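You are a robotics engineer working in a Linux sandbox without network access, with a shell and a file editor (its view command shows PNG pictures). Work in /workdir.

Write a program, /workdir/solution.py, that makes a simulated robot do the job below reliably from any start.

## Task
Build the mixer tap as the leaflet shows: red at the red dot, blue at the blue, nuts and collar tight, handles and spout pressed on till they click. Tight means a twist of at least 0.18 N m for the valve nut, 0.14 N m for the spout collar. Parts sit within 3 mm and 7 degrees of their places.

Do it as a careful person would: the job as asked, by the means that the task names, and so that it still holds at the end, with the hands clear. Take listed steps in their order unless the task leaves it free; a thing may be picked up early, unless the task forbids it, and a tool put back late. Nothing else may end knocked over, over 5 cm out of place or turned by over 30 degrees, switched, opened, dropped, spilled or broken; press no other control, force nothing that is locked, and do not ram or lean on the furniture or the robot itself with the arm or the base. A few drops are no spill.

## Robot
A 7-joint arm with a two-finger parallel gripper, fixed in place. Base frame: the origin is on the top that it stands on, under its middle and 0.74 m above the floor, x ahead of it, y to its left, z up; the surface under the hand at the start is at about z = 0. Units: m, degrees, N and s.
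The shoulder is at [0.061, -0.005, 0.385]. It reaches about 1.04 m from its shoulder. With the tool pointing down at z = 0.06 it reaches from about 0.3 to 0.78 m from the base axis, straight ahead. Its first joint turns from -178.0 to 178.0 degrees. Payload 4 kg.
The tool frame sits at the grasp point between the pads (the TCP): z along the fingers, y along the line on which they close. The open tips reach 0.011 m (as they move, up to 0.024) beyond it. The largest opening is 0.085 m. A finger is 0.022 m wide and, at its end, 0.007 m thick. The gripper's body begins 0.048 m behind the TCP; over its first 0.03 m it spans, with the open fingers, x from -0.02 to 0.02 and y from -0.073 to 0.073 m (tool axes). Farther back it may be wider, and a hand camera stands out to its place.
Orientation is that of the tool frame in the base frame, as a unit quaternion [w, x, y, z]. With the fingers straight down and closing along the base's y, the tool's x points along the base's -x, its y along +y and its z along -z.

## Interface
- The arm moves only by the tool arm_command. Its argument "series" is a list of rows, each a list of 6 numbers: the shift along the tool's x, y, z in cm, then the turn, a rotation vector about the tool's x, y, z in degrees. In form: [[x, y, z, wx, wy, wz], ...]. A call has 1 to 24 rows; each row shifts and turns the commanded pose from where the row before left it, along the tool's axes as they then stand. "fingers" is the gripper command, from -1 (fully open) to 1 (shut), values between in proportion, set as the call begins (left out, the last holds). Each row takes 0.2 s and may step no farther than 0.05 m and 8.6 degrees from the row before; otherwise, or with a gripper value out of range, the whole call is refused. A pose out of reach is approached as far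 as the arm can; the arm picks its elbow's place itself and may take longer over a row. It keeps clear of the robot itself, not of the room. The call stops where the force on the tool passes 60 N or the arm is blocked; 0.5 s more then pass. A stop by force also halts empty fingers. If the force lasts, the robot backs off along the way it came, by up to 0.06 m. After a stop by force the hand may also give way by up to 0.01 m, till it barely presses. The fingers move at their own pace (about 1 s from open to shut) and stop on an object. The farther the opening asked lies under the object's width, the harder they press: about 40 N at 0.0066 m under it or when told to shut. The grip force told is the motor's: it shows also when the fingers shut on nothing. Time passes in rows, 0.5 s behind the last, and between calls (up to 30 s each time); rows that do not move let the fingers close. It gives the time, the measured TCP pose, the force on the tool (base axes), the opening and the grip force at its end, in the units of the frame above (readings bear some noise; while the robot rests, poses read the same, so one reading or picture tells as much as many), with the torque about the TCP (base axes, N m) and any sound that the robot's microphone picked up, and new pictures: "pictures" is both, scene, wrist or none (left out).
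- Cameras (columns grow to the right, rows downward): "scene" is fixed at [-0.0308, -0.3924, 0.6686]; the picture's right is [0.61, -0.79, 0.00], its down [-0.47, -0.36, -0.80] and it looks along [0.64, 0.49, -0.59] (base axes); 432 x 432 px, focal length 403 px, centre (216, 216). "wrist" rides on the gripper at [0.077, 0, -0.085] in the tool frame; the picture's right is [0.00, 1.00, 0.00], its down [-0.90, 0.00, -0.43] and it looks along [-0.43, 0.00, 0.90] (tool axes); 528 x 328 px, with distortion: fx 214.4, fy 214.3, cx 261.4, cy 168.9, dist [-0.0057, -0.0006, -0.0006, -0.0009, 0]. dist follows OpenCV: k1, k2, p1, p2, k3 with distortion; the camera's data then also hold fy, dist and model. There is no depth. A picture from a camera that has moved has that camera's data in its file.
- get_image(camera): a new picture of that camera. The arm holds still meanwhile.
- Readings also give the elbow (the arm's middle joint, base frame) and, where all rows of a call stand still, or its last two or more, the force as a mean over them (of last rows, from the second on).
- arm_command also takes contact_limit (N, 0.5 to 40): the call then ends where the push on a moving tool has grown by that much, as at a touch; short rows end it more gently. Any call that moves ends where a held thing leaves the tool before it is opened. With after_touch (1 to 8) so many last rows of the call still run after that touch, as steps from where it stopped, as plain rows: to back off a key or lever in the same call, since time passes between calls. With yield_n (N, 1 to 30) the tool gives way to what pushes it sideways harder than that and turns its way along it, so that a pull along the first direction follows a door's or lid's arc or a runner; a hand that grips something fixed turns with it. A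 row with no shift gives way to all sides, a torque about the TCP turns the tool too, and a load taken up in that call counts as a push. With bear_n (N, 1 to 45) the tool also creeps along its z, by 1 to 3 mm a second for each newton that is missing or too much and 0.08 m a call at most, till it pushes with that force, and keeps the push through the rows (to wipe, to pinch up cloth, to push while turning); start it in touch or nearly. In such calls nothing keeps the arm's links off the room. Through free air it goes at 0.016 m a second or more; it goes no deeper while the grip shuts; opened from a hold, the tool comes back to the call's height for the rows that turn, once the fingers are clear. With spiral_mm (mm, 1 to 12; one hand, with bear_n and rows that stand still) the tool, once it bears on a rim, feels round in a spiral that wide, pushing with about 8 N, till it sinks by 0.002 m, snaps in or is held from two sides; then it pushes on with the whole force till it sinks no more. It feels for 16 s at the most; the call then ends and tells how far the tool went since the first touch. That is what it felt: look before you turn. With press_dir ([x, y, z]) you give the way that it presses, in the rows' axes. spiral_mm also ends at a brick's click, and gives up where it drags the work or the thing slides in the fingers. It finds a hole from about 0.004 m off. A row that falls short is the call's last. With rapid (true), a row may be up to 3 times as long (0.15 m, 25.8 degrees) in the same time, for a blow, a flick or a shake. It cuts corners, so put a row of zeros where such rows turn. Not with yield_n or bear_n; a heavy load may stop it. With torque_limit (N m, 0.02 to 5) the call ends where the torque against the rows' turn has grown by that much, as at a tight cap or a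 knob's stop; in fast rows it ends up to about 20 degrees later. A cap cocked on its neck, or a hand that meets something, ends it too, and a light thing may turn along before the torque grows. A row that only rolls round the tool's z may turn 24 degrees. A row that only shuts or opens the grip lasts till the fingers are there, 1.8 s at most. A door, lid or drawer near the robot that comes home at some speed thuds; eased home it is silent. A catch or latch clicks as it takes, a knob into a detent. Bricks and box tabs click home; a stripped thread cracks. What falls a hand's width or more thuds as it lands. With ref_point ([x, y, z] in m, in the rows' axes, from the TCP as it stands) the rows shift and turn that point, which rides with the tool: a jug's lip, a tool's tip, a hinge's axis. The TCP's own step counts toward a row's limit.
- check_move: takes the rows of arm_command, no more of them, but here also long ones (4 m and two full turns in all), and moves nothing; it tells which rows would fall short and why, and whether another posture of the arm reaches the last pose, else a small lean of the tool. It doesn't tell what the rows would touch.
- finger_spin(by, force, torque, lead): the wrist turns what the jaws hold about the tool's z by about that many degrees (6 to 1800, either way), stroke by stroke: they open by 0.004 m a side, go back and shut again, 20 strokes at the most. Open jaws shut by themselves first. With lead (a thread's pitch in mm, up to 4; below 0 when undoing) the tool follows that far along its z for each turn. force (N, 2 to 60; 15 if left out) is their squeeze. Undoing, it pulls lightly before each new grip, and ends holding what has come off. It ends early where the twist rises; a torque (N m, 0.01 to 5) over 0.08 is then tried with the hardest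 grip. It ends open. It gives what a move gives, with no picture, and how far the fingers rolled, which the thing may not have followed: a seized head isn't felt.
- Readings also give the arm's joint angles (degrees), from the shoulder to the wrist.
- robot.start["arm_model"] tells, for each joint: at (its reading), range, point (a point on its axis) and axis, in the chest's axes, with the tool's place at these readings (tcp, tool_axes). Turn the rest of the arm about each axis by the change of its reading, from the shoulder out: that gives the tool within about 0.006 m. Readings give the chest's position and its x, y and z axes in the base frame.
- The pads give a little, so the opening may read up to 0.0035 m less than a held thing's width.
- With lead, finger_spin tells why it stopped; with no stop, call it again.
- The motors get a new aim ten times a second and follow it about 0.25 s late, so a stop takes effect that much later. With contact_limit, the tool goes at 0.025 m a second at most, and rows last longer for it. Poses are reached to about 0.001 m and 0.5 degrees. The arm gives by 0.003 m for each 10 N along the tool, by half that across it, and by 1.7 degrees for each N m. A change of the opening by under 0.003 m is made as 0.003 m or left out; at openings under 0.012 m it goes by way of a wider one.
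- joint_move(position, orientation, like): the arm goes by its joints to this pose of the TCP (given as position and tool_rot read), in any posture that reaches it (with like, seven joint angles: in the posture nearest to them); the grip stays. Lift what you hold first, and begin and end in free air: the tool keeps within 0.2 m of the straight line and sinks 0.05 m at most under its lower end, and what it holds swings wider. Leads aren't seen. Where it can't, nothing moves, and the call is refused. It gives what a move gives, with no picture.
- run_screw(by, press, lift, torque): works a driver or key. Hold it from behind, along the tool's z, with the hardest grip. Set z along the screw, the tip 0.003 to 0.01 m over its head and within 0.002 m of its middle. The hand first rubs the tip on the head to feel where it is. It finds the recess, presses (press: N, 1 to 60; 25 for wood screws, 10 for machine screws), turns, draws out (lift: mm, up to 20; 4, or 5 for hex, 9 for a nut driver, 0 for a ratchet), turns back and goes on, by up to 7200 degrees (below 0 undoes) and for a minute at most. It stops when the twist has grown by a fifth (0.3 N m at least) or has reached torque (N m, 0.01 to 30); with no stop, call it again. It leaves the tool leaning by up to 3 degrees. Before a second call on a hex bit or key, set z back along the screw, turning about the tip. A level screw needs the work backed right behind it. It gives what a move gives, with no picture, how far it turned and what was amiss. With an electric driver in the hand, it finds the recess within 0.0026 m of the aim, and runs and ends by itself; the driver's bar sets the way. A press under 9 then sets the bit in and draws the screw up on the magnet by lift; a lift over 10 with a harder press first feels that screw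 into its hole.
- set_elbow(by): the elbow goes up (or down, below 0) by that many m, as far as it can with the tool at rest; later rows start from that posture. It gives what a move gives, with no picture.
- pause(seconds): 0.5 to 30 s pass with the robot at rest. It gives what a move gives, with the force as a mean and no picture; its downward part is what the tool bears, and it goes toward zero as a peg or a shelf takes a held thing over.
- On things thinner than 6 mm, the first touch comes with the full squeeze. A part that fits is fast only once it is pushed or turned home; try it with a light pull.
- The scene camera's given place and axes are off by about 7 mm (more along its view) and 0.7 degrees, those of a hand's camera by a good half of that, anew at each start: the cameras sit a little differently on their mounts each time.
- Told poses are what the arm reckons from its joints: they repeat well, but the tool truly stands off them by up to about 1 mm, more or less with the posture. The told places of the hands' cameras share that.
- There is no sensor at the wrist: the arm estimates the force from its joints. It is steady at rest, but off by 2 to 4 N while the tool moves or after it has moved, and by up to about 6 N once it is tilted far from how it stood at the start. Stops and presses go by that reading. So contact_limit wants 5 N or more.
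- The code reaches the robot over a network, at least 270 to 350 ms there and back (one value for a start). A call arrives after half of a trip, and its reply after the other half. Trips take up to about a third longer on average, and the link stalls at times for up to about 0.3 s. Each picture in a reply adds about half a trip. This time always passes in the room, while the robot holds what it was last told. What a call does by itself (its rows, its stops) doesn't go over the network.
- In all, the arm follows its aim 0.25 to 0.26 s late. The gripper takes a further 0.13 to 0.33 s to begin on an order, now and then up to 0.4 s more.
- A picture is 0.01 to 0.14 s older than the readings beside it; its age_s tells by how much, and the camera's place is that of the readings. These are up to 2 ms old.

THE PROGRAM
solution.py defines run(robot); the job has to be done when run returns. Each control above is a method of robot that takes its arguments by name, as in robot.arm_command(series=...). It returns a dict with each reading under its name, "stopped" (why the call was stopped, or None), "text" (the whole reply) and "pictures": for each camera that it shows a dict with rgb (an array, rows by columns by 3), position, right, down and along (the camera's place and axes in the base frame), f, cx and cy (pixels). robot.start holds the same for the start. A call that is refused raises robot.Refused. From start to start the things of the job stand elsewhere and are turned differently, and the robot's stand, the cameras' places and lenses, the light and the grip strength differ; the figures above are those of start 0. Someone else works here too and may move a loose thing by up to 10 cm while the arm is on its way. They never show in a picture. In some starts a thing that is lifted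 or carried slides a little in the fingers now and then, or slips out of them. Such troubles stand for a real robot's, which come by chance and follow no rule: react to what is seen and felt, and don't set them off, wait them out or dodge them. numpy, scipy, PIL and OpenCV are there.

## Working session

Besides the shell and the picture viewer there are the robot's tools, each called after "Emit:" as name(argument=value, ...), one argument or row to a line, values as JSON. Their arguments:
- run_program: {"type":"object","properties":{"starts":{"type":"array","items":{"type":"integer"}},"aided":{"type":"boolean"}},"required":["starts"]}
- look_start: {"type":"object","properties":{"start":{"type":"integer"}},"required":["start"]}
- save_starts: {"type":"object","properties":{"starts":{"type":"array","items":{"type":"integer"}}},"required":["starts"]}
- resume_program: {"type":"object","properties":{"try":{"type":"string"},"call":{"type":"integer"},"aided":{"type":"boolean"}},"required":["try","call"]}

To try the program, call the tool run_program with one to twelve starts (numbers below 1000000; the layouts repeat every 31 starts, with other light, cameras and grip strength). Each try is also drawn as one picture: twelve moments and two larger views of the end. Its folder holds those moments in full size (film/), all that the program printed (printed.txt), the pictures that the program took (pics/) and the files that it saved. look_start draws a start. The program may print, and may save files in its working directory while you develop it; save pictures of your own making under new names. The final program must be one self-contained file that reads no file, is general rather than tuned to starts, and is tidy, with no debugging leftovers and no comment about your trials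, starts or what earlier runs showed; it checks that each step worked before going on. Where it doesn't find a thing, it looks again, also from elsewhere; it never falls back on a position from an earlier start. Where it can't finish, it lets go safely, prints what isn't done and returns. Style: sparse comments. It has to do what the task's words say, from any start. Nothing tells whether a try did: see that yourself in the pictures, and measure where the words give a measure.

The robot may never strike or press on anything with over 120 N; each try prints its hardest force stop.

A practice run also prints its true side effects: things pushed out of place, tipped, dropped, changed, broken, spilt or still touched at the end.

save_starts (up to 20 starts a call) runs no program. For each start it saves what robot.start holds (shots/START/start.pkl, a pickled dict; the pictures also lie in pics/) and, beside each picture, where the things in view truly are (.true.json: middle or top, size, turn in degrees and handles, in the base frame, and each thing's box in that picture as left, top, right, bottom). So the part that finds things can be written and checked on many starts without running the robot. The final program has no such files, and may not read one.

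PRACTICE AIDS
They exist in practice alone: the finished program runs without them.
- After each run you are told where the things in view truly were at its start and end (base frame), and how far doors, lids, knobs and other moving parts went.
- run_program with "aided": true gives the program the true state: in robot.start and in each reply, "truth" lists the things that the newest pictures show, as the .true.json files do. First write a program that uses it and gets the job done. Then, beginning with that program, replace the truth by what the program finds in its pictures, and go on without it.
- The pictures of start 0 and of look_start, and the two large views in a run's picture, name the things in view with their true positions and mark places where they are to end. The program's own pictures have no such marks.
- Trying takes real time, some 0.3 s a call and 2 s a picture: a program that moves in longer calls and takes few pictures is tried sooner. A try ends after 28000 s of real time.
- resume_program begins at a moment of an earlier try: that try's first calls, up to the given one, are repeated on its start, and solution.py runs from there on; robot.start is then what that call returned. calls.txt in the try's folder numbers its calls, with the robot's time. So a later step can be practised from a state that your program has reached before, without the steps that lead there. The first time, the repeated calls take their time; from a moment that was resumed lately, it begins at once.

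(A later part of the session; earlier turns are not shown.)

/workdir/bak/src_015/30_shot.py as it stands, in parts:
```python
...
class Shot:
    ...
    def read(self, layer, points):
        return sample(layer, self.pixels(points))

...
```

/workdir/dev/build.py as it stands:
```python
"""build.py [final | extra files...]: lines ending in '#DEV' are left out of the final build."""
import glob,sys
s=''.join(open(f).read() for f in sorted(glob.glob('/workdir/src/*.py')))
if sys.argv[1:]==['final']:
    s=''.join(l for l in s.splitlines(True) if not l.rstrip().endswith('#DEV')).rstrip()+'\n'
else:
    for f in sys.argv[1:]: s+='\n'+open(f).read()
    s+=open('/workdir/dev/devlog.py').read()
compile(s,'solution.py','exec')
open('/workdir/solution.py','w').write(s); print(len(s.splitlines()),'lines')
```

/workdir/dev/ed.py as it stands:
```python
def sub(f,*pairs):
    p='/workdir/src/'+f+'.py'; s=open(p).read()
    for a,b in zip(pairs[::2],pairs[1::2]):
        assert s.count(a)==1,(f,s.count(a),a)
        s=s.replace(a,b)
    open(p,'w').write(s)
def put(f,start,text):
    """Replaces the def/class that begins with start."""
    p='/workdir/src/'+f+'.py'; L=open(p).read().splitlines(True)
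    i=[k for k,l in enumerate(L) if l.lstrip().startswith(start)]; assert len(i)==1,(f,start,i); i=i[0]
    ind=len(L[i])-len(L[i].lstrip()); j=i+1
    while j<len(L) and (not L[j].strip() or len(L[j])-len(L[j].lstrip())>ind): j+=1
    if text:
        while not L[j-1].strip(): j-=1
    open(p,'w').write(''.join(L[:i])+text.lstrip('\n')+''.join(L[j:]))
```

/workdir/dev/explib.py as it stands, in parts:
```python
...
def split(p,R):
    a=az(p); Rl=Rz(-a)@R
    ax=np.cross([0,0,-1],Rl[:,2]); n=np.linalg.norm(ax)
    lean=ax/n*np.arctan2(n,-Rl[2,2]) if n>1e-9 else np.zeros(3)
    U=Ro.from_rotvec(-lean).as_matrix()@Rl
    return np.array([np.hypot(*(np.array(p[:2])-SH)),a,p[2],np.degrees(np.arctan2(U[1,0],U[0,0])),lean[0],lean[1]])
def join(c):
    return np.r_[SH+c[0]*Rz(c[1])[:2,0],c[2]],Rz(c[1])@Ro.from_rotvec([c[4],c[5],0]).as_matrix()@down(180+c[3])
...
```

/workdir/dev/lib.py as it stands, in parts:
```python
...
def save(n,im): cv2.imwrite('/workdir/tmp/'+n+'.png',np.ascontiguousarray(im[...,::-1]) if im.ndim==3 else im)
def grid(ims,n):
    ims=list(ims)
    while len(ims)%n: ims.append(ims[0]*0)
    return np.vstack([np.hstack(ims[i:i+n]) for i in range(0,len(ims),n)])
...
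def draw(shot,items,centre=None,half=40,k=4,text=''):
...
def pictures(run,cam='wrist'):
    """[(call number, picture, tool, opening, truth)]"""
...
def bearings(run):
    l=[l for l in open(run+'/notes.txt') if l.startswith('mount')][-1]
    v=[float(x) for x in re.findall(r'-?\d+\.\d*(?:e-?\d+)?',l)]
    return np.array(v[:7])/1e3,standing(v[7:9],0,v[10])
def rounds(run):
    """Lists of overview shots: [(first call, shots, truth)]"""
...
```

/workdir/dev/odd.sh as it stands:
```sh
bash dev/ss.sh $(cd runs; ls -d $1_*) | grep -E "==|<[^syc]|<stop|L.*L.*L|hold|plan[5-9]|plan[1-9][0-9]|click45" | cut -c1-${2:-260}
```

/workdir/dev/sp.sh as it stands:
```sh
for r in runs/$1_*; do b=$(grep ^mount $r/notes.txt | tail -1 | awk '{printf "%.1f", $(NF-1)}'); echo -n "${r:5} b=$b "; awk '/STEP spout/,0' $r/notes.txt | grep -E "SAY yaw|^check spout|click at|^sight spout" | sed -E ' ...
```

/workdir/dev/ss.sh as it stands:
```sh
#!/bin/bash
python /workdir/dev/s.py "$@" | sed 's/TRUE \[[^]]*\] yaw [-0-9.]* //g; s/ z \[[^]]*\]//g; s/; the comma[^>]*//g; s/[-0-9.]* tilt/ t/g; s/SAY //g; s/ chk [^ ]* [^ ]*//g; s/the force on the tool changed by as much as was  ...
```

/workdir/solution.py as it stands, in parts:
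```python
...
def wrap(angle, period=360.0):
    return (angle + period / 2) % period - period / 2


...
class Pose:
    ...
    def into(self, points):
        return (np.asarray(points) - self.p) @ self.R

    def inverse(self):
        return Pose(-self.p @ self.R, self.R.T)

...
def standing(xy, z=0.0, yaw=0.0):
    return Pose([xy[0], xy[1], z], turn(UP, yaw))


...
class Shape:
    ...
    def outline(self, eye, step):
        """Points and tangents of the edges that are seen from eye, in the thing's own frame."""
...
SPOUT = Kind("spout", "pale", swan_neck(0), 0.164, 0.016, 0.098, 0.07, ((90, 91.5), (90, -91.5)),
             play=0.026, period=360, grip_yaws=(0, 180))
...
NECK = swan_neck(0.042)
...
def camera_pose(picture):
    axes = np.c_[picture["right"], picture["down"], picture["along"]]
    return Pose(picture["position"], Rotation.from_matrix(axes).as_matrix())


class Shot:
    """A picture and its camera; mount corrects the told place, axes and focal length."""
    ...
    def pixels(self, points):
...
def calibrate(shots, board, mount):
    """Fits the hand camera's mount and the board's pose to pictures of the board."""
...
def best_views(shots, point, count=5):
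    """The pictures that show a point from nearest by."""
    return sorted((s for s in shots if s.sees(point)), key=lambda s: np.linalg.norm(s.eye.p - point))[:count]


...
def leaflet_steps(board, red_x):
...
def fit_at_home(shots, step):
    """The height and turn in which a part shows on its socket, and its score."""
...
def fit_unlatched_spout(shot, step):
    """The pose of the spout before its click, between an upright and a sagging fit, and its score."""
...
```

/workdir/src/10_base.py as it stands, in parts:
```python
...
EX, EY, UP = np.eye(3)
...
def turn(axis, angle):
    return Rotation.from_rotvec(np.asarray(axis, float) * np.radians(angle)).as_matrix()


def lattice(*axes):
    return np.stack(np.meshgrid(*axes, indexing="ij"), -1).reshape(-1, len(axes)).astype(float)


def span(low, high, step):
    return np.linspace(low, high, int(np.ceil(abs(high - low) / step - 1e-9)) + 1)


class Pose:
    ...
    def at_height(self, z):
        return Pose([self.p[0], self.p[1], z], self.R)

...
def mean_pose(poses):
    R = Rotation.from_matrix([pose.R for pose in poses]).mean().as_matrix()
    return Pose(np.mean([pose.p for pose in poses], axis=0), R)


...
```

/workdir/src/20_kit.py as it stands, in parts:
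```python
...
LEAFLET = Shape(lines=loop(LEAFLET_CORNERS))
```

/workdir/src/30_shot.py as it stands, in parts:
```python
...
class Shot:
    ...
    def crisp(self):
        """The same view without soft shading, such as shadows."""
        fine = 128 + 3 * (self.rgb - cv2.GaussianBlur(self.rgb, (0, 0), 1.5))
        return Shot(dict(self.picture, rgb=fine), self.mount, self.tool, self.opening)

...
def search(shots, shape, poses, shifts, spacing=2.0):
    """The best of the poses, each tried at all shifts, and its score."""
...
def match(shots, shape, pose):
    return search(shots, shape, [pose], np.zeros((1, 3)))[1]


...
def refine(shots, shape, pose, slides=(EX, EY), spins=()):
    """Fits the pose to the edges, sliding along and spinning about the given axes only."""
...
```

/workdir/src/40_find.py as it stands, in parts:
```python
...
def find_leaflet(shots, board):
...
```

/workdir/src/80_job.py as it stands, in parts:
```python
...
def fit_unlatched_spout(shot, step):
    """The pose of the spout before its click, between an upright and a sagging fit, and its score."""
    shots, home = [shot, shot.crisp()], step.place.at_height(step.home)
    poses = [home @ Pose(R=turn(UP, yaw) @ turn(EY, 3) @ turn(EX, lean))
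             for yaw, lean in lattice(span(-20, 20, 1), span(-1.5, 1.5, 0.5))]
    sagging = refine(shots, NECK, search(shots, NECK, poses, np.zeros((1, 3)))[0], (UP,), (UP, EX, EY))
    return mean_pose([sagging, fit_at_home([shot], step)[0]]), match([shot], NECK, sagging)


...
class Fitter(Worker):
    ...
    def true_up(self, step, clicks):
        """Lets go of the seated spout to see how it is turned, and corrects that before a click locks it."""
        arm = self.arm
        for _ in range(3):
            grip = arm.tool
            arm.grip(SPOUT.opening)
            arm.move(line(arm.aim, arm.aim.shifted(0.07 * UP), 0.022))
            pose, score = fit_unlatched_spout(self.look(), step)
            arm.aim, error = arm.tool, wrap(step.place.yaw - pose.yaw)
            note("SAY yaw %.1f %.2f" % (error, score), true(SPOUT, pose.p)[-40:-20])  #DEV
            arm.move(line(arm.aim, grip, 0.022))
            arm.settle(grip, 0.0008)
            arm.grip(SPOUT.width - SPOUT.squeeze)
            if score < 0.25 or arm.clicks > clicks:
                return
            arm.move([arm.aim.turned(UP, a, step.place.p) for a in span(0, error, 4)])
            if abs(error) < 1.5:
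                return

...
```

View /workdir/tmp/sheet.png

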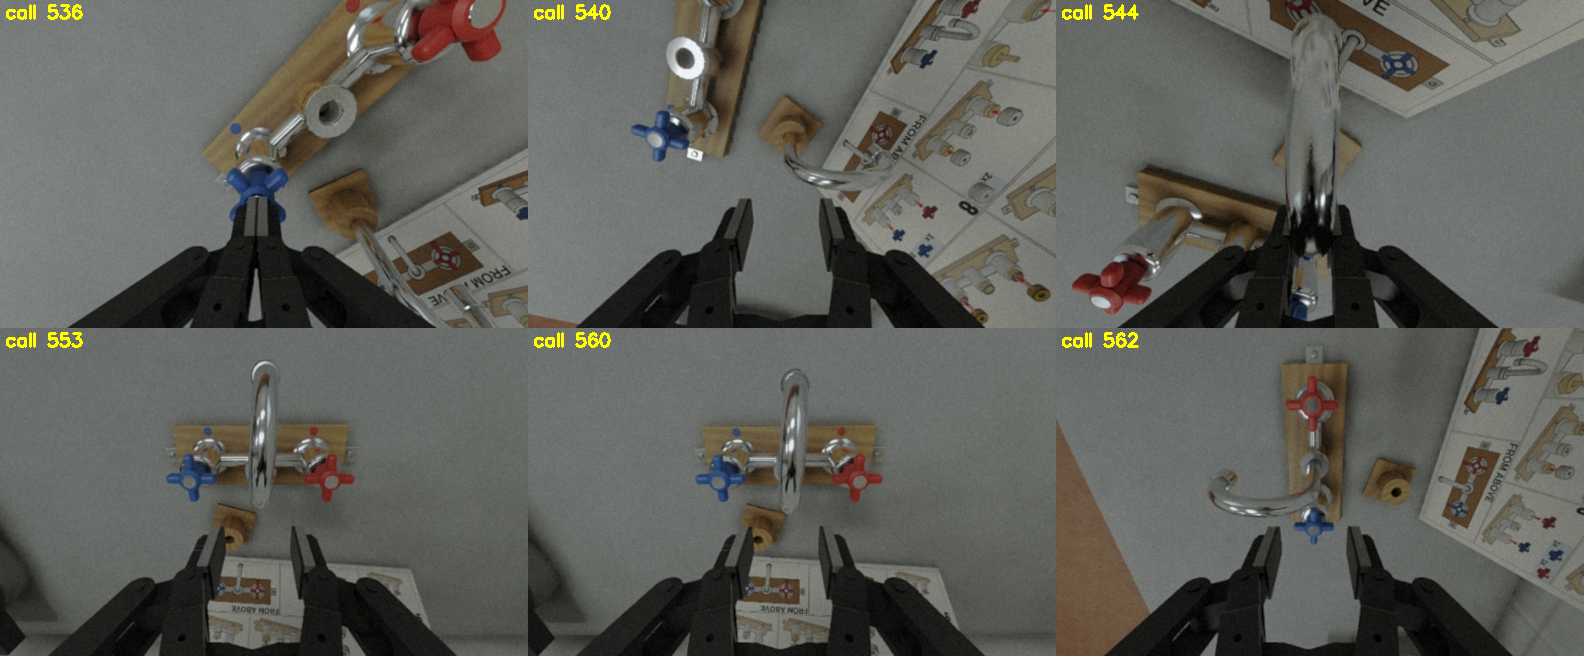

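```bash
cd /workdir && cat > tmp/off.py <<'EOF'
import sys,glob,os,json,cv2,numpy as np
sys.path.insert(0,'/workdir')
from solution import *
np.set_printoptions(precision=4,suppress=True)
def load(d):
    fs=sorted(glob.glob(d+'/*wrist.png'),key=lambda f:int(os.path.basename(f).split('_')[0]))
    out=[]
    for f in fs:
        p=json.load(open(f[:-4]+'.json')); p['rgb']=cv2.imread(f)[...,::-1].copy(); out.append(p)
    return out
CAM=Pose([0.077,0,-0.085],Rotation.from_matrix(np.c_[[0,1,0],[-0.9038,0,-0.4279],[-0.4279,0,0.9038]]).as_matrix())
def shot(p,mount=None,opening=0.085): return Shot(p,mount,camera_pose(p)@CAM.inverse(),opening)
def calib(P,board):
    shots=[shot(p) for p in P[2:14]]
    mount,board=calibrate(shots,board,np.zeros(7))
    shots=best_views([shot(p,mount) for p in P[2:14]],board.p,4)+[shot(p,mount) for p in P[14:17]]+[shot(p,mount,0.05) for p in P[17:20]]
    return calibrate(shots,board,mount)
if __name__=='__main__':
    P=load('/workdir/tmp/keep/p50012')
    mount,board=calib(P,standing((0.59,0.22),0,180))
    print(mount*1e3,board.p,board.yaw)
    step=leaflet_steps(board,0.075)[-1]
    a,b,c=[shot(p,mount,SPOUT.opening) for p in P[-3:]]
    pose,s=fit_unlatched_spout(a,step); print('before',wrap(pose.yaw-step.place.yaw),s, pose.R[:,2])
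    pose2,s=fit_at_home([a],step); print('before upright',wrap(pose2.yaw-step.place.yaw),s)
    for v in ([b],[c],[b,c]):
        pose3,s=fit_at_home(v,step); print('after',wrap(pose3.yaw-step.place.yaw),s)
    print(a.tool.p,a.tool.yaw,b.tool.p,b.tool.yaw)
    ims=[]
    for sh,po in ((a,pose),(b,pose3)):
        im=cv2.resize(sh.picture['rgb'][20:200,220:310,::-1],None,fx=5,fy=5,interpolation=cv2.INTER_CUBIC); ims.append(im.copy())
        pts,_=NECK.outline(po.into(sh.eye.p),0.002)
        for u in (sh.pixels(po.out(pts))-(220,20)+.5)*5: cv2.circle(im,tuple(int(x) for x in u),1,(0,0,255),-1)
        ims.append(im)
    cv2.imwrite('/workdir/tmp/o.png',np.hstack(ims))
EOF
python tmp/off.py; ls tmp; ls runs | awk -F_ '{print $1}' | uniq -c | tail -12; ls -la runs/05*/log.pkl runs/04[5-9]*/log.pkl | wc -l
```

```text
[ 5.1818 -0.1654 -7.7086  9.2715 -7.8785  3.4974 -1.581 ] [0.5902 0.22   0.    ] -179.98597138805002
before -3.9790726202985525 0.2337565081532139 [0.0074 0.0301 0.9995]
before upright -3.1923518733308356 0.32733679410224736
after -3.531563189593328 0.4373171026643602
after -3.828689038079858 0.29442226884144196
after -3.462548004577201 0.3015561985949165
[0.5884 0.2209 0.237 ] 90.16411675367952 [0.5871 0.2216 0.2387] 89.98868580901983
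a.png
all.pkl
b.png
bl.py
bl2.py
blk.pkl
boards.pkl
boards2.pkl
c.pkl
c.py
closedata.pkl
drop.py
drop2.py
drop3.py
e.py
exp.py
exp0.py
exp2.py
j.py
j2.py
keep
log91.pkl
m1.txt
m2.txt
m3.npy
m3b.npy
mkclose.py
o.png
o1.txt
o2.txt
o3.txt
off.py
sc.py
scenes0.png
scenes12.png
scenes24.png
se.py
se2.py
se3.py
sh.py
sh2.py
sheet.png
sheet.py
shr.pkl
spots.pkl
state.py
t.py
t1.py
t10.py
t2.py
t3.py
t4.py
t5.py
t6.py
t7.py
t8.py
t9.py
tw.py
v.py
wrists.png
x_survey.py
yaw.py
yaw2.py
yaw3.py
yawdata.pkl
      1 040
      6 041
      1 042
      6 043
      1 045
      6 046
      6 047
      6 048
      1 049
      6 050
      6 051
      6 052
26
```

View /workdir/tmp/o.png

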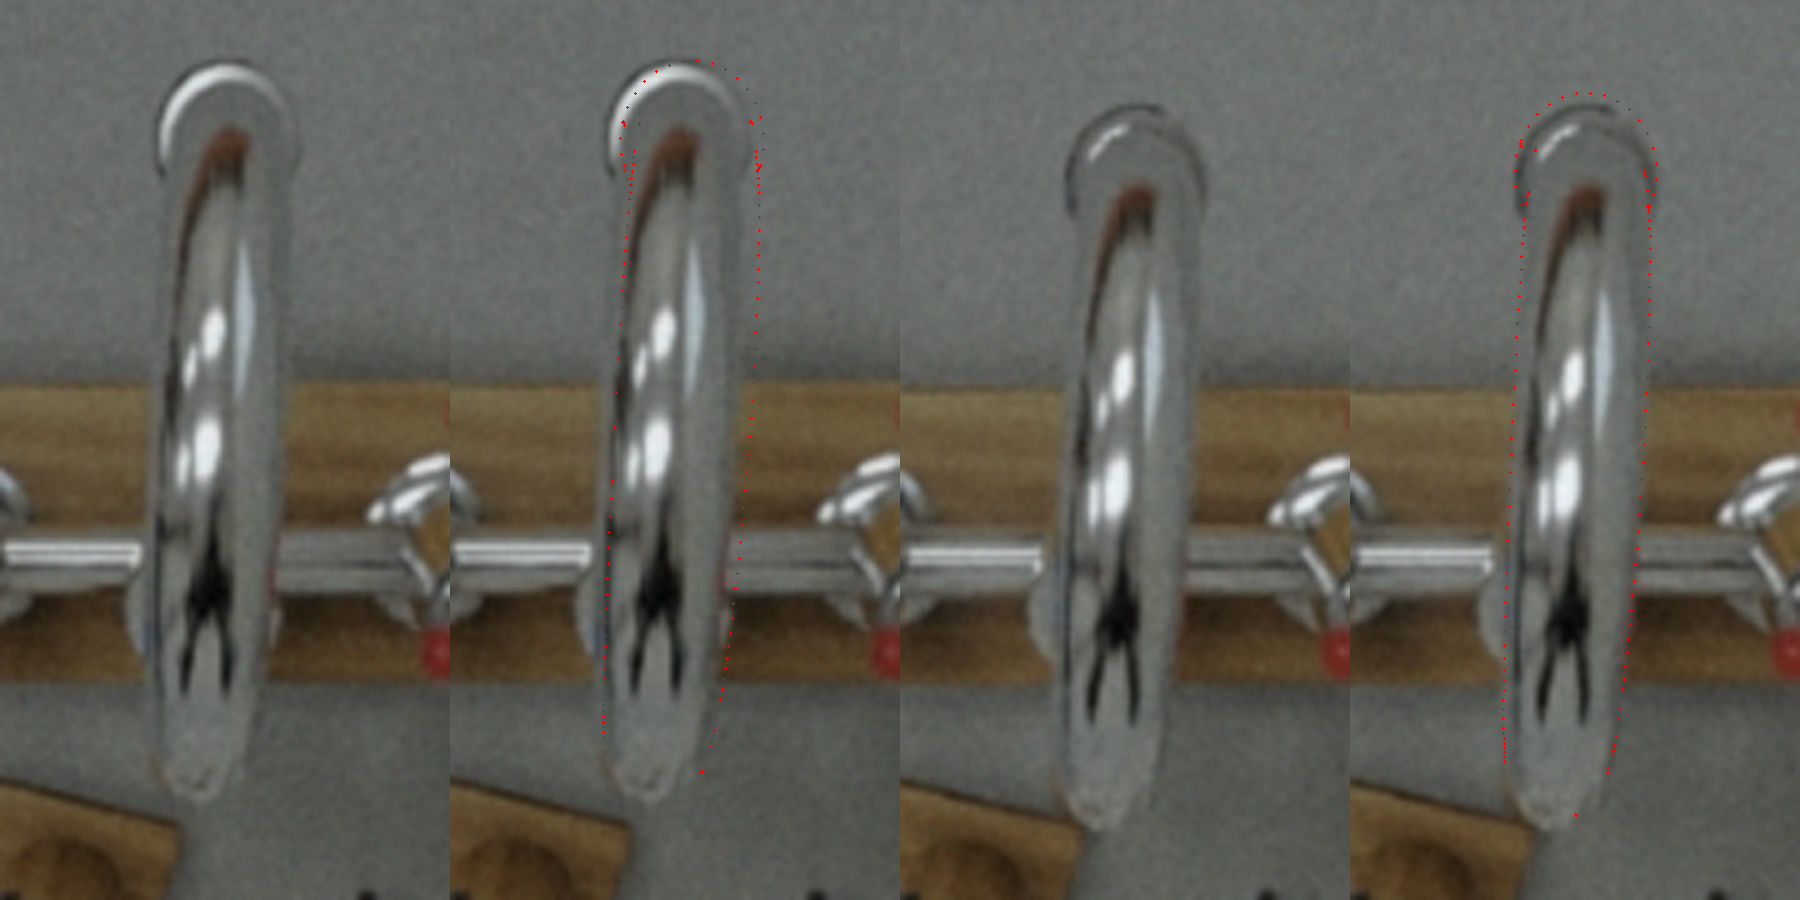

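```bash
cd /workdir && cat tmp/yaw.py | head -50; echo ------; cat tmp/yaw3.py; cat dev/lib.py | head -60
```

```text
exec(open('/workdir/dev/lib.py').read())
import os
ims=[]; data=[]
if not os.path.exists('tmp/yawdata.pkl'):
  for r in sorted(glob.glob('/workdir/runs/03[6-9]_*')+glob.glob('/workdir/runs/04[1-8]_*')):
    if not os.path.exists(r+'/log.pkl') or 'SAY yaw' not in open(r+'/notes.txt').read(): continue
    mount,board=bearings(r)
    L=open(r+'/notes.txt').read().splitlines()
    ns=[int(L[i-1].split()[0][1:]) for i,l in enumerate(L) if l.startswith('SAY yaw')]
    n0=[int(L[i-1].split()[0][1:]) for i,l in enumerate(L) if l.startswith('in hand')][-1]
    data.append((r[-11:],mount,board,ns,[x for x in pictures(r) if x[0]>=n0]))
  pickle.dump([(a,b,(c.p,c.R),d,[(n,p,(t.p,t.R),w,tr) for n,p,t,w,tr in e]) for a,b,c,d,e in data],open('tmp/yawdata.pkl','wb'))
for run,mount,board,ns,P in pickle.load(open('tmp/yawdata.pkl','rb')):
    board=Pose(*board); step=leaflet_steps(board,0.075)[-1]
    for n,p,t,w,tr in P:
        if n in ns:
            t=Pose(*t)
            s=Shot(p,mount,t,w); T=[x for x in tr if 'swan' in x['name']][0]
            o=[]
            for sh in (s,s.crisp()):
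                pose,sc=fit_at_home([sh],step); o.append('%5.1f %.2f'%(wrap(pose.yaw-step.place.yaw),sc))
                q=refine([sh],NECK,pose,(UP,),(UP,EX,EY),pose.p+0.015*UP); o.append('tilt: %5.1f %.2f t%.1f'%(wrap(q.yaw-step.place.yaw),match([sh],NECK,q),q.tilt))
            print(run,n,'cam %4d'%round(wrap(t.yaw-step.place.yaw)),'true %5.1f'%wrap(T['yaw']-board.yaw),T['tilt'],'%5.1f %5.1f'%tuple(step.place.into(T['centre'])[:2]*1e3),'|',' | '.join(o))
            if n==ns[0]: ims.append(draw(s,[(NECK,pose)],pose.out([0.04,0,0.13]),110,1.5,run))
save('a',grid(ims[-12:],4))
------
exec(open('/workdir/dev/lib.py').read())
E=[]
for run,mount,board,ns,P in pickle.load(open('tmp/yawdata.pkl','rb')):
    board=Pose(*board); step=leaflet_steps(board,0.075)[-1]
    for n,p,t,w,tr in P:
        if n in ns:
            T=[x for x in tr if 'swan' in x['name']][0]; t0=time.time()
            pose,sc=fit_unlatched_spout(Shot(p,mount,Pose(*t),w),step)
            E.append((wrap(pose.yaw-step.place.yaw)-wrap(T['yaw']-board.yaw),sc,time.time()-t0))
E=np.array(E); print(E.std(0),E.min(0),E.max(0))
import glob,sys,pickle,json,time
for _f in sorted(glob.glob('/workdir/src/*.py')): exec(compile(open(_f).read(),_f,'exec'))
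np.set_printoptions(precision=4,suppress=True,linewidth=200)
def save(n,im): cv2.imwrite('/workdir/tmp/'+n+'.png',np.ascontiguousarray(im[...,::-1]) if im.ndim==3 else im)
def grid(ims,n):
    ims=list(ims)
    while len(ims)%n: ims.append(ims[0]*0)
    return np.vstack([np.hstack(ims[i:i+n]) for i in range(0,len(ims),n)])
def toolpose(p,q): return Pose(p,Rotation.from_quat([q[1],q[2],q[3],q[0]]).as_matrix())
def draw(shot,items,centre=None,half=40,k=4,text=''):
    im=shot.picture['rgb']
    if centre is None: o=np.zeros(2);size=(int(im.shape[1]*k),int(im.shape[0]*k))
    else: o=np.rint(shot.pixels(centre))-half;size=(int(2*half*k),)*2
    out=cv2.warpAffine(im,np.array([[k,0,-o[0]*k],[0,k,-o[1]*k]],float),size,flags=cv2.INTER_CUBIC)
    for shape,pose in items:
        P,T=shape.outline(pose.into(shot.eye.p),max(1.5,5/k)*shot.pixel_size(pose.p)); P=pose.out(P)
        for (u,v),s in zip((shot.pixels(P)-o)*k,shot.sees(P)):
            if s: cv2.circle(out,(int(round(u*4)),int(round(v*4))),2,(0,255,0),-1,cv2.LINE_AA,2)
    cv2.putText(out,text,(2,12),0,0.42,(255,255,0))
    return out
def note(*a): print(*a)
def records(run):
    out=[]
    with open(run+'/log.pkl','rb') as f:
        while True:
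            try: out.append(pickle.load(f))
            except EOFError: return out
def pictures(run,cam='wrist'):
    """[(call number, picture, tool, opening, truth)]"""
    out=[]
    for n,name,kw,d in records(run):
        if 'position' in d and name!='check_move': tool,w=toolpose(d['position'],d['tool_rot']),d['width']
        if cam in d['pictures']:
            p=d['pictures'][cam]
            if 'rgb' in p: im=cv2.imdecode(p['rgb'],1)
            else:
                f=[f for f in glob.glob(f'{run}/pics/*_{cam}.json') if np.allclose(json.load(open(f))['position'],p['position'],atol=1e-4)]
                if not f: continue
                im=np.ascontiguousarray(cv2.imread(f[0][:-4]+'png')[...,::-1])
            out.append((n,dict(p,rgb=im),tool,w,d.get('truth')))
    return out
import re
def bearings(run):
    l=[l for l in open(run+'/notes.txt') if l.startswith('mount')][-1]
    v=[float(x) for x in re.findall(r'-?\d+\.\d*(?:e-?\d+)?',l)]
    return np.array(v[:7])/1e3,standing(v[7:9],0,v[10])
def rounds(run):
    """Lists of overview shots: [(first call, shots, truth)]"""
    run='/workdir/runs/'+run; mount,board=bearings(run); out=[]; cur=[]
    for n,p,t,w,tr in pictures(run)+[(0,0,Pose(),0,0)]:
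        if abs(t.p[2]-0.31)<0.004 and w>0.08: cur.append((n,p,t,w,tr))
        else: cur=[]
        if len(cur)==12: out.append(cur); cur=[]
    return mount,board,out
```

```bash
cd /workdir && cat > tmp/yaw4.py <<'EOF'
exec(open('/workdir/dev/lib.py').read())
import os
if not os.path.exists('tmp/yawdata2.pkl'):
    data=pickle.load(open('tmp/yawdata.pkl','rb')); have={d[0] for d in data}
    for r in sorted(glob.glob('/workdir/runs/04[6-8]_*')+glob.glob('/workdir/runs/050_*')):
        if r[-11:] in have or not os.path.exists(r+'/log.pkl') or 'SAY yaw' not in open(r+'/notes.txt').read(): continue
        mount,board=bearings(r)
        L=open(r+'/notes.txt').read().splitlines()
        ns=[int(L[i-1].split()[0][1:]) for i,l in enumerate(L) if l.startswith('SAY yaw')]
        n0=[int(L[i-1].split()[0][1:]) for i,l in enumerate(L) if l.startswith('in hand')][-1]
        data.append((r[-12:],mount,(board.p,board.R),ns,[(n,p,(t.p,t.R),w,tr) for n,p,t,w,tr in pictures(r) if n>=n0]))
    sys.path.insert(0,'/workdir/tmp'); import off
    P=off.load('/workdir/tmp/keep/p50012'); mount,board=off.calib(P,off.standing((0.59,0.22),0,180)); t=off.shot(P[-3]).tool
    data.append(('50012',mount,(board.p,board.R),[553],[(553,P[-3],(t.p,t.R),0.042,[dict(name='swan',yaw=176.3)])]))
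    pickle.dump(data,open('tmp/yawdata2.pkl','wb'))
E=[]
for run,mount,board,ns,P in pickle.load(open('tmp/yawdata2.pkl','rb')):
    board=Pose(*board); step=leaflet_steps(board,0.075)[-1]
    for n,p,t,w,tr in P:
        if n in ns:
            T=[x for x in tr if 'swan' in x['name']][0]; shot=Shot(p,mount,Pose(*t),w); ty=wrap(T['yaw']-board.yaw)
            shots, home = [shot, shot.crisp()], step.place.at_height(step.home)
            poses = [home @ Pose(R=turn(UP, yaw) @ turn(EY, 3) @ turn(EX, lean)) for yaw, lean in lattice(span(-20, 20, 1), span(-1.5, 1.5, 0.5))]
            sag = refine(shots, NECK, search(shots, NECK, poses, np.zeros((1, 3)))[0], (UP,), (UP, EX, EY))
            up,su=fit_at_home([shot],step); ss=match([shot],NECK,sag)
            E.append((ty,wrap(sag.yaw-step.place.yaw)-ty,ss,wrap(up.yaw-step.place.yaw)-ty,su))
            if min(ss,su)<0.4 or max(abs(E[-1][1]),abs(E[-1][3]))>1.3: print(run,n,np.round(E[-1],2))
E=np.array(E); print(len(E),'true range',E[:,0].min(),E[:,0].max())
for name,e in (('sag',E[:,1]),('up',E[:,3]),('mean',(E[:,1]+E[:,3])/2)): print(name,e.std().round(2),e.min().round(2),e.max().round(2))
print('best score min',np.sort(np.maximum(E[:,2],E[:,4]))[:6])
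EOF
python tmp/yaw4.py
```

```text
036_start61 544 [ 2.88 -0.58  0.49 -1.04  0.38]
036_start61 550 [ 1.88 -1.21  0.43 -0.49  0.36]
036_start84 598 [ 4.1  -1.37  0.5  -1.32  0.51]
036_start84 604 [ 0.1  -0.26  0.64 -1.59  0.5 ]
036_start84 610 [ 1.1   0.88  0.65 -2.25  0.51]
037_start65 548 [-0.01  0.36  0.78  1.35  0.56]
039_start71 521 [3.02 1.5  0.33 0.41 0.45]
041_start72 532 [ 1.05  0.05  0.71 -2.16  0.6 ]
041_start76 660 [-0.9   0.05  0.72 -1.97  0.57]
041_start77 561 [ 1.1   1.52  0.33 -1.08  0.47]
043_start75 505 [ 3.03 -1.51  0.37  0.24  0.37]
043_start75 511 [ 1.03  0.35  0.4  -0.38  0.36]
043_start81 577 [-2.85 -0.33  0.78  1.76  0.65]
043_start82 505 [ 2.01 -0.12  0.79 -1.33  0.7 ]
043_start85 526 [ 0.12 -0.32  0.75 -1.73  0.62]
046_start86 492 [ 3.13  0.    0.76 -2.06  0.63]
046_start86 498 [ 0.13  0.81  0.75 -1.58  0.59]
046_start87 568 [ 2.09 -0.07  0.73 -1.8   0.59]
046_start87 574 [ 0.09  0.77  0.71 -1.51  0.6 ]
046_start89 568 [-1.82 -0.    0.83  1.56  0.65]
047_start90 649 [-1.   -0.01  0.7  -2.15  0.41]
047_start92 651 [-0.01  0.07  0.46  1.05  0.36]
047_start93 552 [ 0.1   0.25  0.66 -2.71  0.67]
48_start100 492 [-0.96 -1.78  0.5  -0.09  0.49]
48_start100 500 [ 0.04 -1.63  0.51  0.07  0.49]
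048_start96 568 [ 2.09 -0.24  0.79 -2.5   0.68]
048_start96 576 [ 0.09  0.47  0.73 -1.91  0.63]
048_start99 517 [-0.09  0.23  0.72  1.4   0.69]
050_start102 609 [ 0.96 -0.15  0.46 -2.9   0.4 ]
050_start105 539 [-3.03 -0.03  0.79  1.62  0.73]
50012 553 [-3.71 -1.04  0.23  0.52  0.33]
85 true range -4.988694300123456 4.09728601829903
sag 0.62 -1.78 1.52
up 1.09 -2.9 1.76
mean 0.62 -1.53 1.02
best score min [0.3273 0.372  0.401  0.4193 0.4347 0.4472]
```

```bash
cd /workdir && cat > tmp/e.py <<'EOF'
import sys; sys.path.insert(0,'/workdir/dev')
from ed import *
sub('80_job',
'''    return mean_pose([sagging, fit_at_home([shot], step)[0]]), match([shot], NECK, sagging)
''','''    upright, score = fit_at_home([shot], step)
    return mean_pose([sagging, upright]), max(score, match([shot], NECK, sagging))
''',
'if score < 0.25 or arm.clicks > clicks:','if score < 0.18 or arm.clicks > clicks:')
EOF
python tmp/e.py && python dev/build.py
```

```text
1863 lines
```

Emit:
run_program(
  starts=[50012,107,108,109,110,111],
  aided=true,
)

```text
start 50012: the program ran to its end; ended at 964 s after 520 calls; force stops 0; side effects: none; picture: runs/053_start50012/film.png
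truly, at the start (base frame, m): seat seal middle [0.671, 0.15, 0.007], turned -69.0 degrees; red cartridge middle [0.555, 0.365, 0.027], turned 28.0 degrees; valve shroud middle [0.804, 0.357, 0.014], turned 155.0 degrees; seat seal middle [0.636, 0.334, 0.007], turned -133.0 degrees; blue cartridge middle [0.731, 0.436, 0.027], turned 79.0 degrees; valve shroud middle [0.269, 0.242, 0.014], turned 83.0 degrees; spout bush middle [0.541, 0.305, 0.014], turned 10.0 degrees; valve nut middle [0.815, 0.257, 0.007], turned 37.0 degrees; red tap handle middle [0.821, 0.125, 0.014], turned -111.0 degrees; valve nut middle [0.2, 0.278, 0.007], turned 29.0 degrees; blue tap handle middle [0.365, 0.055, 0.014], turned -122.0 degrees; spout collar middle [0.64, 0.075, 0.007], turned 170.0 degrees; swan spout middle [0.583, 0.085, 0.089], turned 80.0 degrees; leaflet middle [0.668, -0.086, 0.133], turned 175.0 degrees; spout block middle [0.537, 0.094, 0.024], turned 170.0 degrees
truly, at the end (base frame, m): valve shroud middle [0.666, 0.22, 0.074], turned 145.0 degrees; valve shroud middle [0.515, 0.22, 0.074], turned 63.0 degrees; red tap handle middle [0.665, 0.22, 0.104], turned -90.0 degrees; blue tap handle middle [0.515, 0.22, 0.104], turned -90.0 degrees; spout collar middle [0.59, 0.22, 0.071], turned -179.0 degrees; swan spout middle [0.59, 0.266, 0.129], turned 179.0 degrees; spout block middle [0.538, 0.092, 0.024], turned 167.0 degrees; leaflet middle [0.668, -0.086, 0.133], turned 175.0 degrees
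The tap is built.

start 107: the program ran to its end; ended at 985 s after 540 calls; force stops 0; side effects: none; picture: runs/053_start107/film.png
truly, at the start (base frame, m): seat seal middle [0.273, 0.281, 0.007], turned -127.0 degrees; red cartridge middle [0.782, 0.134, 0.027], turned 20.0 degrees; valve shroud middle [0.294, -0.013, 0.014], turned -161.0 degrees; seat seal middle [0.664, 0.184, 0.007], turned 133.0 degrees; blue cartridge middle [0.495, 0.145, 0.027], turned -59.0 degrees; valve shroud middle [0.574, 0.121, 0.014], turned 88.0 degrees; spout bush middle [0.144, 0.277, 0.014], turned 69.0 degrees; valve nut middle [0.219, 0.066, 0.007], turned -114.0 degrees; red tap handle middle [0.389, 0.383, 0.014], turned -169.0 degrees; valve nut middle [0.661, -0.018, 0.007], turned 84.0 degrees; blue tap handle middle [0.748, 0.214, 0.014], turned 101.0 degrees; spout collar middle [0.444, 0.297, 0.007], turned 169.0 degrees; swan spout middle [0.525, 0.356, 0.089], turned -91.0 degrees; spout block middle [0.573, 0.355, 0.024], turned -1.0 degrees
truly, at the end (base frame, m): valve shroud middle [0.535, 0.23, 0.074], turned -131.0 degrees; valve shroud middle [0.385, 0.23, 0.074], turned 118.0 degrees; red tap handle middle [0.384, 0.23, 0.104], turned -180.0 degrees; blue tap handle middle [0.535, 0.23, 0.104], turned 90.0 degrees; spout collar middle [0.46, 0.23, 0.071], turned -71.0 degrees; swan spout middle [0.461, 0.184, 0.129], turned 1.0 degrees; spout block middle [0.572, 0.353, 0.024], turned -4.0 degrees; leaflet middle [0.453, 0.544, 0.133], turned -1.0 degrees
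Trying the bush again: stopped in row 4: the held thing left the tool; the commanded pose is now the measured one.
Trying the bush again: the fingers did not get the bush.
The tap is built.

start 108: the program ran to its end; ended at 913 s after 521 calls; force stops 0; side effects: none; picture: runs/053_start108/film.png
truly, at the start (base frame, m): seat seal middle [0.586, 0.244, 0.007], turned 158.0 degrees; red cartridge middle [0.327, 0.203, 0.027], turned 176.0 degrees; valve shroud middle [0.708, 0.296, 0.014], turned -130.0 degrees; seat seal middle [0.316, -0.042, 0.007], turned -129.0 degrees; blue cartridge middle [0.648, 0.186, 0.027], turned -147.0 degrees; valve shroud middle [0.254, 0.03, 0.014], turned 74.0 degrees; spout bush middle [0.814, 0.129, 0.014], turned 147.0 degrees; valve nut middle [0.646, 0.26, 0.007], turned 67.0 degrees; red tap handle middle [0.635, 0.053, 0.014], turned 96.0 degrees; valve nut middle [0.206, -0.231, 0.007], turned -117.0 degrees; blue tap handle middle [0.318, -0.157, 0.014], turned 85.0 degrees; spout collar middle [0.57, -0.007, 0.007], turned -129.0 degrees; swan spout middle [0.534, -0.052, 0.089], turned 141.0 degrees
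truly, at the end (base frame, m): valve shroud middle [0.42, 0.025, 0.074], turned -143.0 degrees; valve shroud middle [0.527, 0.13, 0.074], turned 78.0 degrees; red tap handle middle [0.527, 0.13, 0.104], turned 135.0 degrees; blue tap handle middle [0.421, 0.024, 0.104], turned 135.0 degrees; spout collar middle [0.474, 0.078, 0.071], turned -115.0 degrees; swan spout middle [0.441, 0.11, 0.129], turned -135.0 degrees; spout block middle [0.503, -0.088, 0.024], turned -133.0 degrees; leaflet middle [0.697, -0.169, 0.133], turned -135.0 degrees
The tap is built.

start 109: the program ran to its end; ended at 877 s after 494 calls; force stops 0; side effects: none; picture: runs/053_start109/film.png
truly, at the start (base frame, m): seat seal middle [0.417, 0.48, 0.007], turned 1.0 degrees; red cartridge middle [0.483, 0.198, 0.027], turned 168.0 degrees; valve shroud middle [0.309, 0.046, 0.014], turned -128.0 degrees; seat seal middle [0.784, 0.091, 0.007], turned -119.0 degrees; blue cartridge middle [0.352, 0.107, 0.027], turned -105.0 degrees; valve shroud middle [0.588, 0.048, 0.014], turned -51.0 degrees; spout bush middle [0.168, 0.284, 0.014], turned 10.0 degrees; valve nut middle [0.262, 0.145, 0.007], turned 69.0 degrees; red tap handle middle [0.351, 0.387, 0.014], turned 74.0 degrees; valve nut middle [0.577, 0.128, 0.007], turned 22.0 degrees; blue tap handle middle [0.699, 0.295, 0.014], turned -2.0 degrees; spout collar middle [0.438, 0.352, 0.007], turned 126.0 degrees; swan spout middle [0.526, 0.42, 0.089], turned -95.0 degrees
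truly, at the end (base frame, m): valve shroud middle [0.536, 0.28, 0.074], turned -108.0 degrees; valve shroud middle [0.385, 0.28, 0.074], turned -21.0 degrees; red tap handle middle [0.386, 0.28, 0.104], turned 90.0 degrees; blue tap handle middle [0.535, 0.28, 0.104], turned 0.0 degrees; spout collar middle [0.46, 0.28, 0.071], turned 66.0 degrees; swan spout middle [0.46, 0.234, 0.129], turned 0.0 degrees; spout block middle [0.574, 0.415, 0.024], turned -5.0 degrees; leaflet middle [0.48, 0.611, 0.133], turned 0.0 degrees
The tap is built.

start 110: the program ran to its end; ended at 912 s after 510 calls; force stops 0; side effects: none; picture: runs/053_start110/film.png
truly, at the start (base frame, m): seat seal middle [0.323, -0.232, 0.007], turned 144.0 degrees; red cartridge middle [0.476, -0.201, 0.027], turned 96.0 degrees; valve shroud middle [0.286, 0.011, 0.014], turned -115.0 degrees; seat seal middle [0.593, -0.341, 0.007], turned 15.0 degrees; blue cartridge middle [0.219, -0.126, 0.027], turned 126.0 degrees; valve shroud middle [0.42, -0.269, 0.014], turned -82.0 degrees; spout bush middle [0.402, -0.091, 0.014], turned -69.0 degrees; valve nut middle [0.295, -0.106, 0.007], turned -90.0 degrees; red tap handle middle [0.351, 0.065, 0.014], turned 101.0 degrees; valve nut middle [0.646, -0.304, 0.007], turned -168.0 degrees; blue tap handle middle [0.715, -0.195, 0.014], turned -55.0 degrees; spout collar middle [0.524, 0.005, 0.007], turned -25.0 degrees; swan spout middle [0.576, -0.019, 0.089], turned -115.0 degrees; leaflet middle [0.688, 0.135, 0.133], turned -43.0 degrees; spout block middle [0.619, -0.039, 0.024], turned -25.0 degrees
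truly, at the end (base frame, m): valve shroud middle [0.541, -0.145, 0.074], turned -130.0 degrees; valve shroud middle [0.435, -0.039, 0.074], turned -47.0 degrees; red tap handle middle [0.435, -0.038, 0.104], turned 45.0 degrees; blue tap handle middle [0.541, -0.145, 0.104], turned -45.0 degrees; spout collar middle [0.488, -0.092, 0.071], turned -115.0 degrees; swan spout middle [0.456, -0.124, 0.129], turned -45.0 degrees; spout block middle [0.62, -0.04, 0.024], turned -27.0 degrees; leaflet middle [0.688, 0.135, 0.133], turned -43.0 degrees
The tap is built.

start 111: the program ran to its end; ended at 1005 s after 546 calls; force stops 0; side effects: none; picture: runs/053_start111/film.png
truly, at the start (base frame, m): seat seal middle [0.332, 0.263, 0.007], turned 100.0 degrees; red cartridge middle [0.587, 0.401, 0.027], turned 20.0 degrees; valve shroud middle [0.431, 0.133, 0.014], turned -107.0 degrees; seat seal middle [0.732, 0.186, 0.007], turned -167.0 degrees; blue cartridge middle [0.487, 0.063, 0.027], turned -127.0 degrees; valve shroud middle [0.835, 0.433, 0.014], turned -71.0 degrees; spout bush middle [0.495, 0.307, 0.014], turned 84.0 degrees; valve nut middle [0.34, 0.101, 0.007], turned 90.0 degrees; red tap handle middle [0.381, 0.325, 0.014], turned 96.0 degrees; valve nut middle [0.874, 0.061, 0.007], turned -166.0 degrees; blue tap handle middle [0.745, 0.112, 0.014], turned 55.0 degrees; spout collar middle [0.554, 0.345, 0.007], turned 2.0 degrees; swan spout middle [0.611, 0.347, 0.089], turned -88.0 degrees
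truly, at the end (base frame, m): valve shroud middle [0.485, 0.23, 0.074], turned -97.0 degrees; valve shroud middle [0.635, 0.23, 0.074], turned -11.0 degrees; red tap handle middle [0.485, 0.23, 0.104], turned 90.0 degrees; blue tap handle middle [0.635, 0.23, 0.104], turned 90.0 degrees; spout collar middle [0.56, 0.23, 0.071], turned -28.0 degrees; swan spout middle [0.56, 0.184, 0.129], turned 0.0 degrees; spout block middle [0.658, 0.347, 0.024], turned 0.0 degrees; leaflet middle [0.531, 0.554, 0.133], turned 4.0 degrees
The tap is built.
```

```bash
cd /workdir && bash dev/sp.sh 053; bash dev/odd.sh 053 | grep -v "^==" ; cat > dev/margins.py <<'EOF'
import glob,re,collections,numpy as np
D=collections.defaultdict(list)
for f in sorted(glob.glob('/workdir/runs/04[1-8]*/notes.txt')+glob.glob('/workdir/runs/0[5-9]*/notes.txt')):
    r=f.split('/')[-2].replace('_start','/'); first=True
    for l in open(f):
        if l.startswith('mount'): first=False
        m=re.match(r'check (.*?) dz (\S+) (\S+)/',l)
        if m: k=m[1].split()[-1]; D['check '+k].append((float(m[3]),r)); D['-dz '+k].append((-float(m[2]),r))
        m=re.match(r'seal check (\S+) (\S+)',l)
        if m: D['seal clear'].append((float(m[1]),r)); D['seal -glint'].append((-float(m[2]),r))
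        m=re.match(r'sight (.*?) \[.*?\] \[.*?\] \S+ (\S+)',l)
        if m: D['sight '+m[1].split()[-1]].append((float(m[2]),r))
        m=re.match(r'found (.*?) \[.*\] \S+ \S+ (\S+)',l)
        if m and first: D['found '+m[1].split()[-1]].append((float(m[2]),r))
        m=re.match(r'(leaflet|block|spout) .* (\S+)$',l)
        if m and first: D[m[1]].append((round(float(m[2]),2),r))
for k in sorted(D): v=sorted(D[k]); print(k,len(v),'med',v[len(v)//2][0],' '.join('%s(%s)'%x for x in v[:4]))
EOF
python dev/margins.py
```

```text
053_start107 b=-0.2 sight 169+90 T-102.0 t1 [e -1.3 s0.70 T2.0] c20 chk 0.50/0.3 T1.0 
053_start108 b=-135.0 sight -9+90 T80.0 t1 [e 1.7 s0.70 T-137.0] [e 2.4 s0.60 T-137.0] [e 1.0 s0.63 T-136.0] c32 chk 0.49/0.7 T-135.0 
053_start109 b=-0.0 sight 175+90 T-95.0 t1 [e -1.9 s0.77 T2.0] [e -0.6 s0.79 T1.0] c32 chk 0.60/0.8 T0.0 
053_start110 b=-45.0 sight 95+90 T-175.0 t1 [e -0.4 s0.78 T-44.0] c20 chk 0.57/0.5 T-45.0 
053_start111 b=-0.1 sight 71+90 T161.0 t1 [e 2.1 s0.63 T-1.0] [e -0.3 s0.63 T0.0] c20 chk 0.44/0.9 T0.0 
053_start50012 b=180.0 sight -71+90 T20.0 t1 [e 1.9 s0.31 T178.0] [e 2.3 s0.39 T178.0] [e -1.0 s0.43 T-179.0] c20 chk 0.32/0.3 T179.0 
bush: T <stopped in row 4: the held thing left the tool> <close 0 79] yaw  t 0> <the fingers did not get the bush> <close 0 32] yaw  t 0> T L-0.7
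bush: plan5.6/11.6 T T L0.2
red hand: T L-0.2 click45
-dz bush 41 med -0.3 -2.1(048/98) -1.8(043/75) -1.2(047/94) -1.1(043/82)
-dz cartridge 82 med 0.6 -3.3(041/77) -2.6(053/108) -2.0(050/102) -2.0(053/108)
-dz collar 40 med 0.9 -1.3(043/75) -0.9(047/93) -0.7(050/102) -0.7(050/106)
-dz handle 78 med -0.6 -2.3(046/81) -2.2(046/78) -2.1(050/101) -2.1(050/104)
-dz nut 82 med 0.6 -1.2(041/75) -1.1(046/89) -0.7(043/75) -0.7(050/102)
-dz shroud 79 med -0.3 -3.0(047/93) -2.6(041/76) -2.6(048/97) -2.5(048/91)
-dz spout 39 med 1.0 -3.2(047/90) -3.1(041/74) -0.4(046/89) -0.4(047/92)
block 42 med 0.43 0.27(047/90) 0.3(043/75) 0.31(041/75) 0.32(053/50012)
check bush 41 med 0.67 0.57(041/75) 0.58(041/77) 0.62(043/85) 0.62(046/86)
check cartridge 82 med 0.58 0.34(047/90) 0.41(048/100) 0.42(041/75) 0.42(046/88)
check collar 40 med 0.57 0.46(047/93) 0.47(047/92) 0.47(050/101) 0.47(053/107)
check handle 78 med 0.64 0.44(041/77) 0.44(046/88) 0.49(041/72) 0.51(043/75)
check nut 82 med 0.69 0.5(041/75) 0.51(043/75) 0.52(053/107) 0.53(041/75)
check shroud 79 med 0.55 0.4(047/90) 0.41(053/107) 0.43(047/93) 0.44(047/93)
check spout 39 med 0.55 0.24(043/75) 0.29(047/92) 0.3(041/77) 0.32(050/102)
found bush 42 med 0.68 0.51(046/78) 0.55(045/78) 0.56(041/75) 0.56(048/100)
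found cartridge 84 med 0.62 0.31(041/76) 0.48(048/100) 0.49(043/75) 0.49(048/100)
found collar 42 med 0.67 0.53(050/104) 0.54(048/98) 0.56(041/75) 0.57(046/88)
found handle 84 med 0.6 0.47(041/75) 0.47(043/75) 0.48(041/77) 0.5(048/100)
found nut 84 med 0.87 0.77(047/90) 0.78(041/75) 0.79(041/77) 0.79(043/75)
found seal 84 med 0.8 0.69(048/99) 0.7(047/90) 0.74(047/90) 0.74(053/107)
found shroud 84 med 0.62 0.49(041/76) 0.49(048/98) 0.5(053/107) 0.52(041/76)
leaflet 42 med 0.79 0.26(048/98) 0.67(053/107) 0.67(053/50012) 0.68(047/90)
seal -glint 86 med -0.08 -0.98(041/75) -0.93(041/77) -0.91(048/91) -0.91(048/91)
seal clear 86 med 0.78 0.65(043/75) 0.66(041/75) 0.66(043/75) 0.68(053/50012)
sight bush 51 med 0.83 0.67(041/76) 0.69(041/77) 0.7(053/107) 0.7(053/107)
sight cartridge 112 med 0.73 0.57(043/75) 0.57(048/100) 0.58(041/75) 0.58(041/75)
sight collar 44 med 0.63 0.4(047/90) 0.42(047/90) 0.44(053/111) 0.45(050/101)
sight handle 97 med 0.74 0.33(041/77) 0.56(047/90) 0.62(041/77) 0.63(046/88)
sight nut 115 med 0.85 0.0(047/92) 0.7(047/90) 0.76(041/74) 0.76(043/75)
sight seal 94 med 0.86 0.0(046/81) 0.7(041/75) 0.7(047/90) 0.71(041/75)
sight shroud 124 med 0.61 0.05(047/91) 0.28(047/91) 0.45(047/91) 0.46(047/91)
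sight spout 72 med 0.57 0.26(041/75) 0.26(041/75) 0.26(041/75) 0.27(041/75)
spout 42 med 0.42 0.31(041/75) 0.31(043/75) 0.31(048/97) 0.32(046/88)
```

```bash
cd /workdir && grep -h "^leaflet" runs/0[2-5]*/notes.txt | awk '{printf "%.2f\n",$NF}' | sort -n | head -8 | tr '\n' ' '; grep -l "^leaflet.* 0\.[0-5][0-9]*$" runs/*/notes.txt; cat > tmp/lf.py <<'EOF'
exec(open('/workdir/dev/lib.py').read())
mount,board,out=rounds('048_start98')
shots=[Shot(p,mount,t,w) for n,p,t,w,tr in out[0]]
T=[x for o in out[0] for x in o[4] if 'leaflet' in x['name']][0]; print(T['centre'],T['yaw'],board.into(T['centre']),board.yaw)
pose,sc=find_leaflet(shots,board); print(board.into(pose.p),pose.yaw,sc)
true=standing(T['centre'],0,T['yaw'])@standing((0,-0.0975)); 
views=best_views(shots,(board@standing((0,0.25))).p,6)
tr=refine(views,LEAFLET,true,spins=(UP,)); print(board.into(tr.p),match(views,LEAFLET,tr))
save('a',grid([draw(s,[(LEAFLET,pose)],k=0.9) for s in views],3))
EOF
python tmp/lf.py
```

```text
0.26 0.37 0.63 0.65 0.66 0.67 0.67 0.67 runs/017_start3/notes.txt
runs/025_start58/notes.txt
runs/048_start98/notes.txt
[0.507, 0.506, 0.133] 2.0 [-0.0041  0.3257  0.133 ] -0.02743056189977652
[0.0231 0.3659 0.    ] 2.6729646444941975 0.2751679927860172
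[-0.0002  0.23    0.    ] 0.6991114931114504
```

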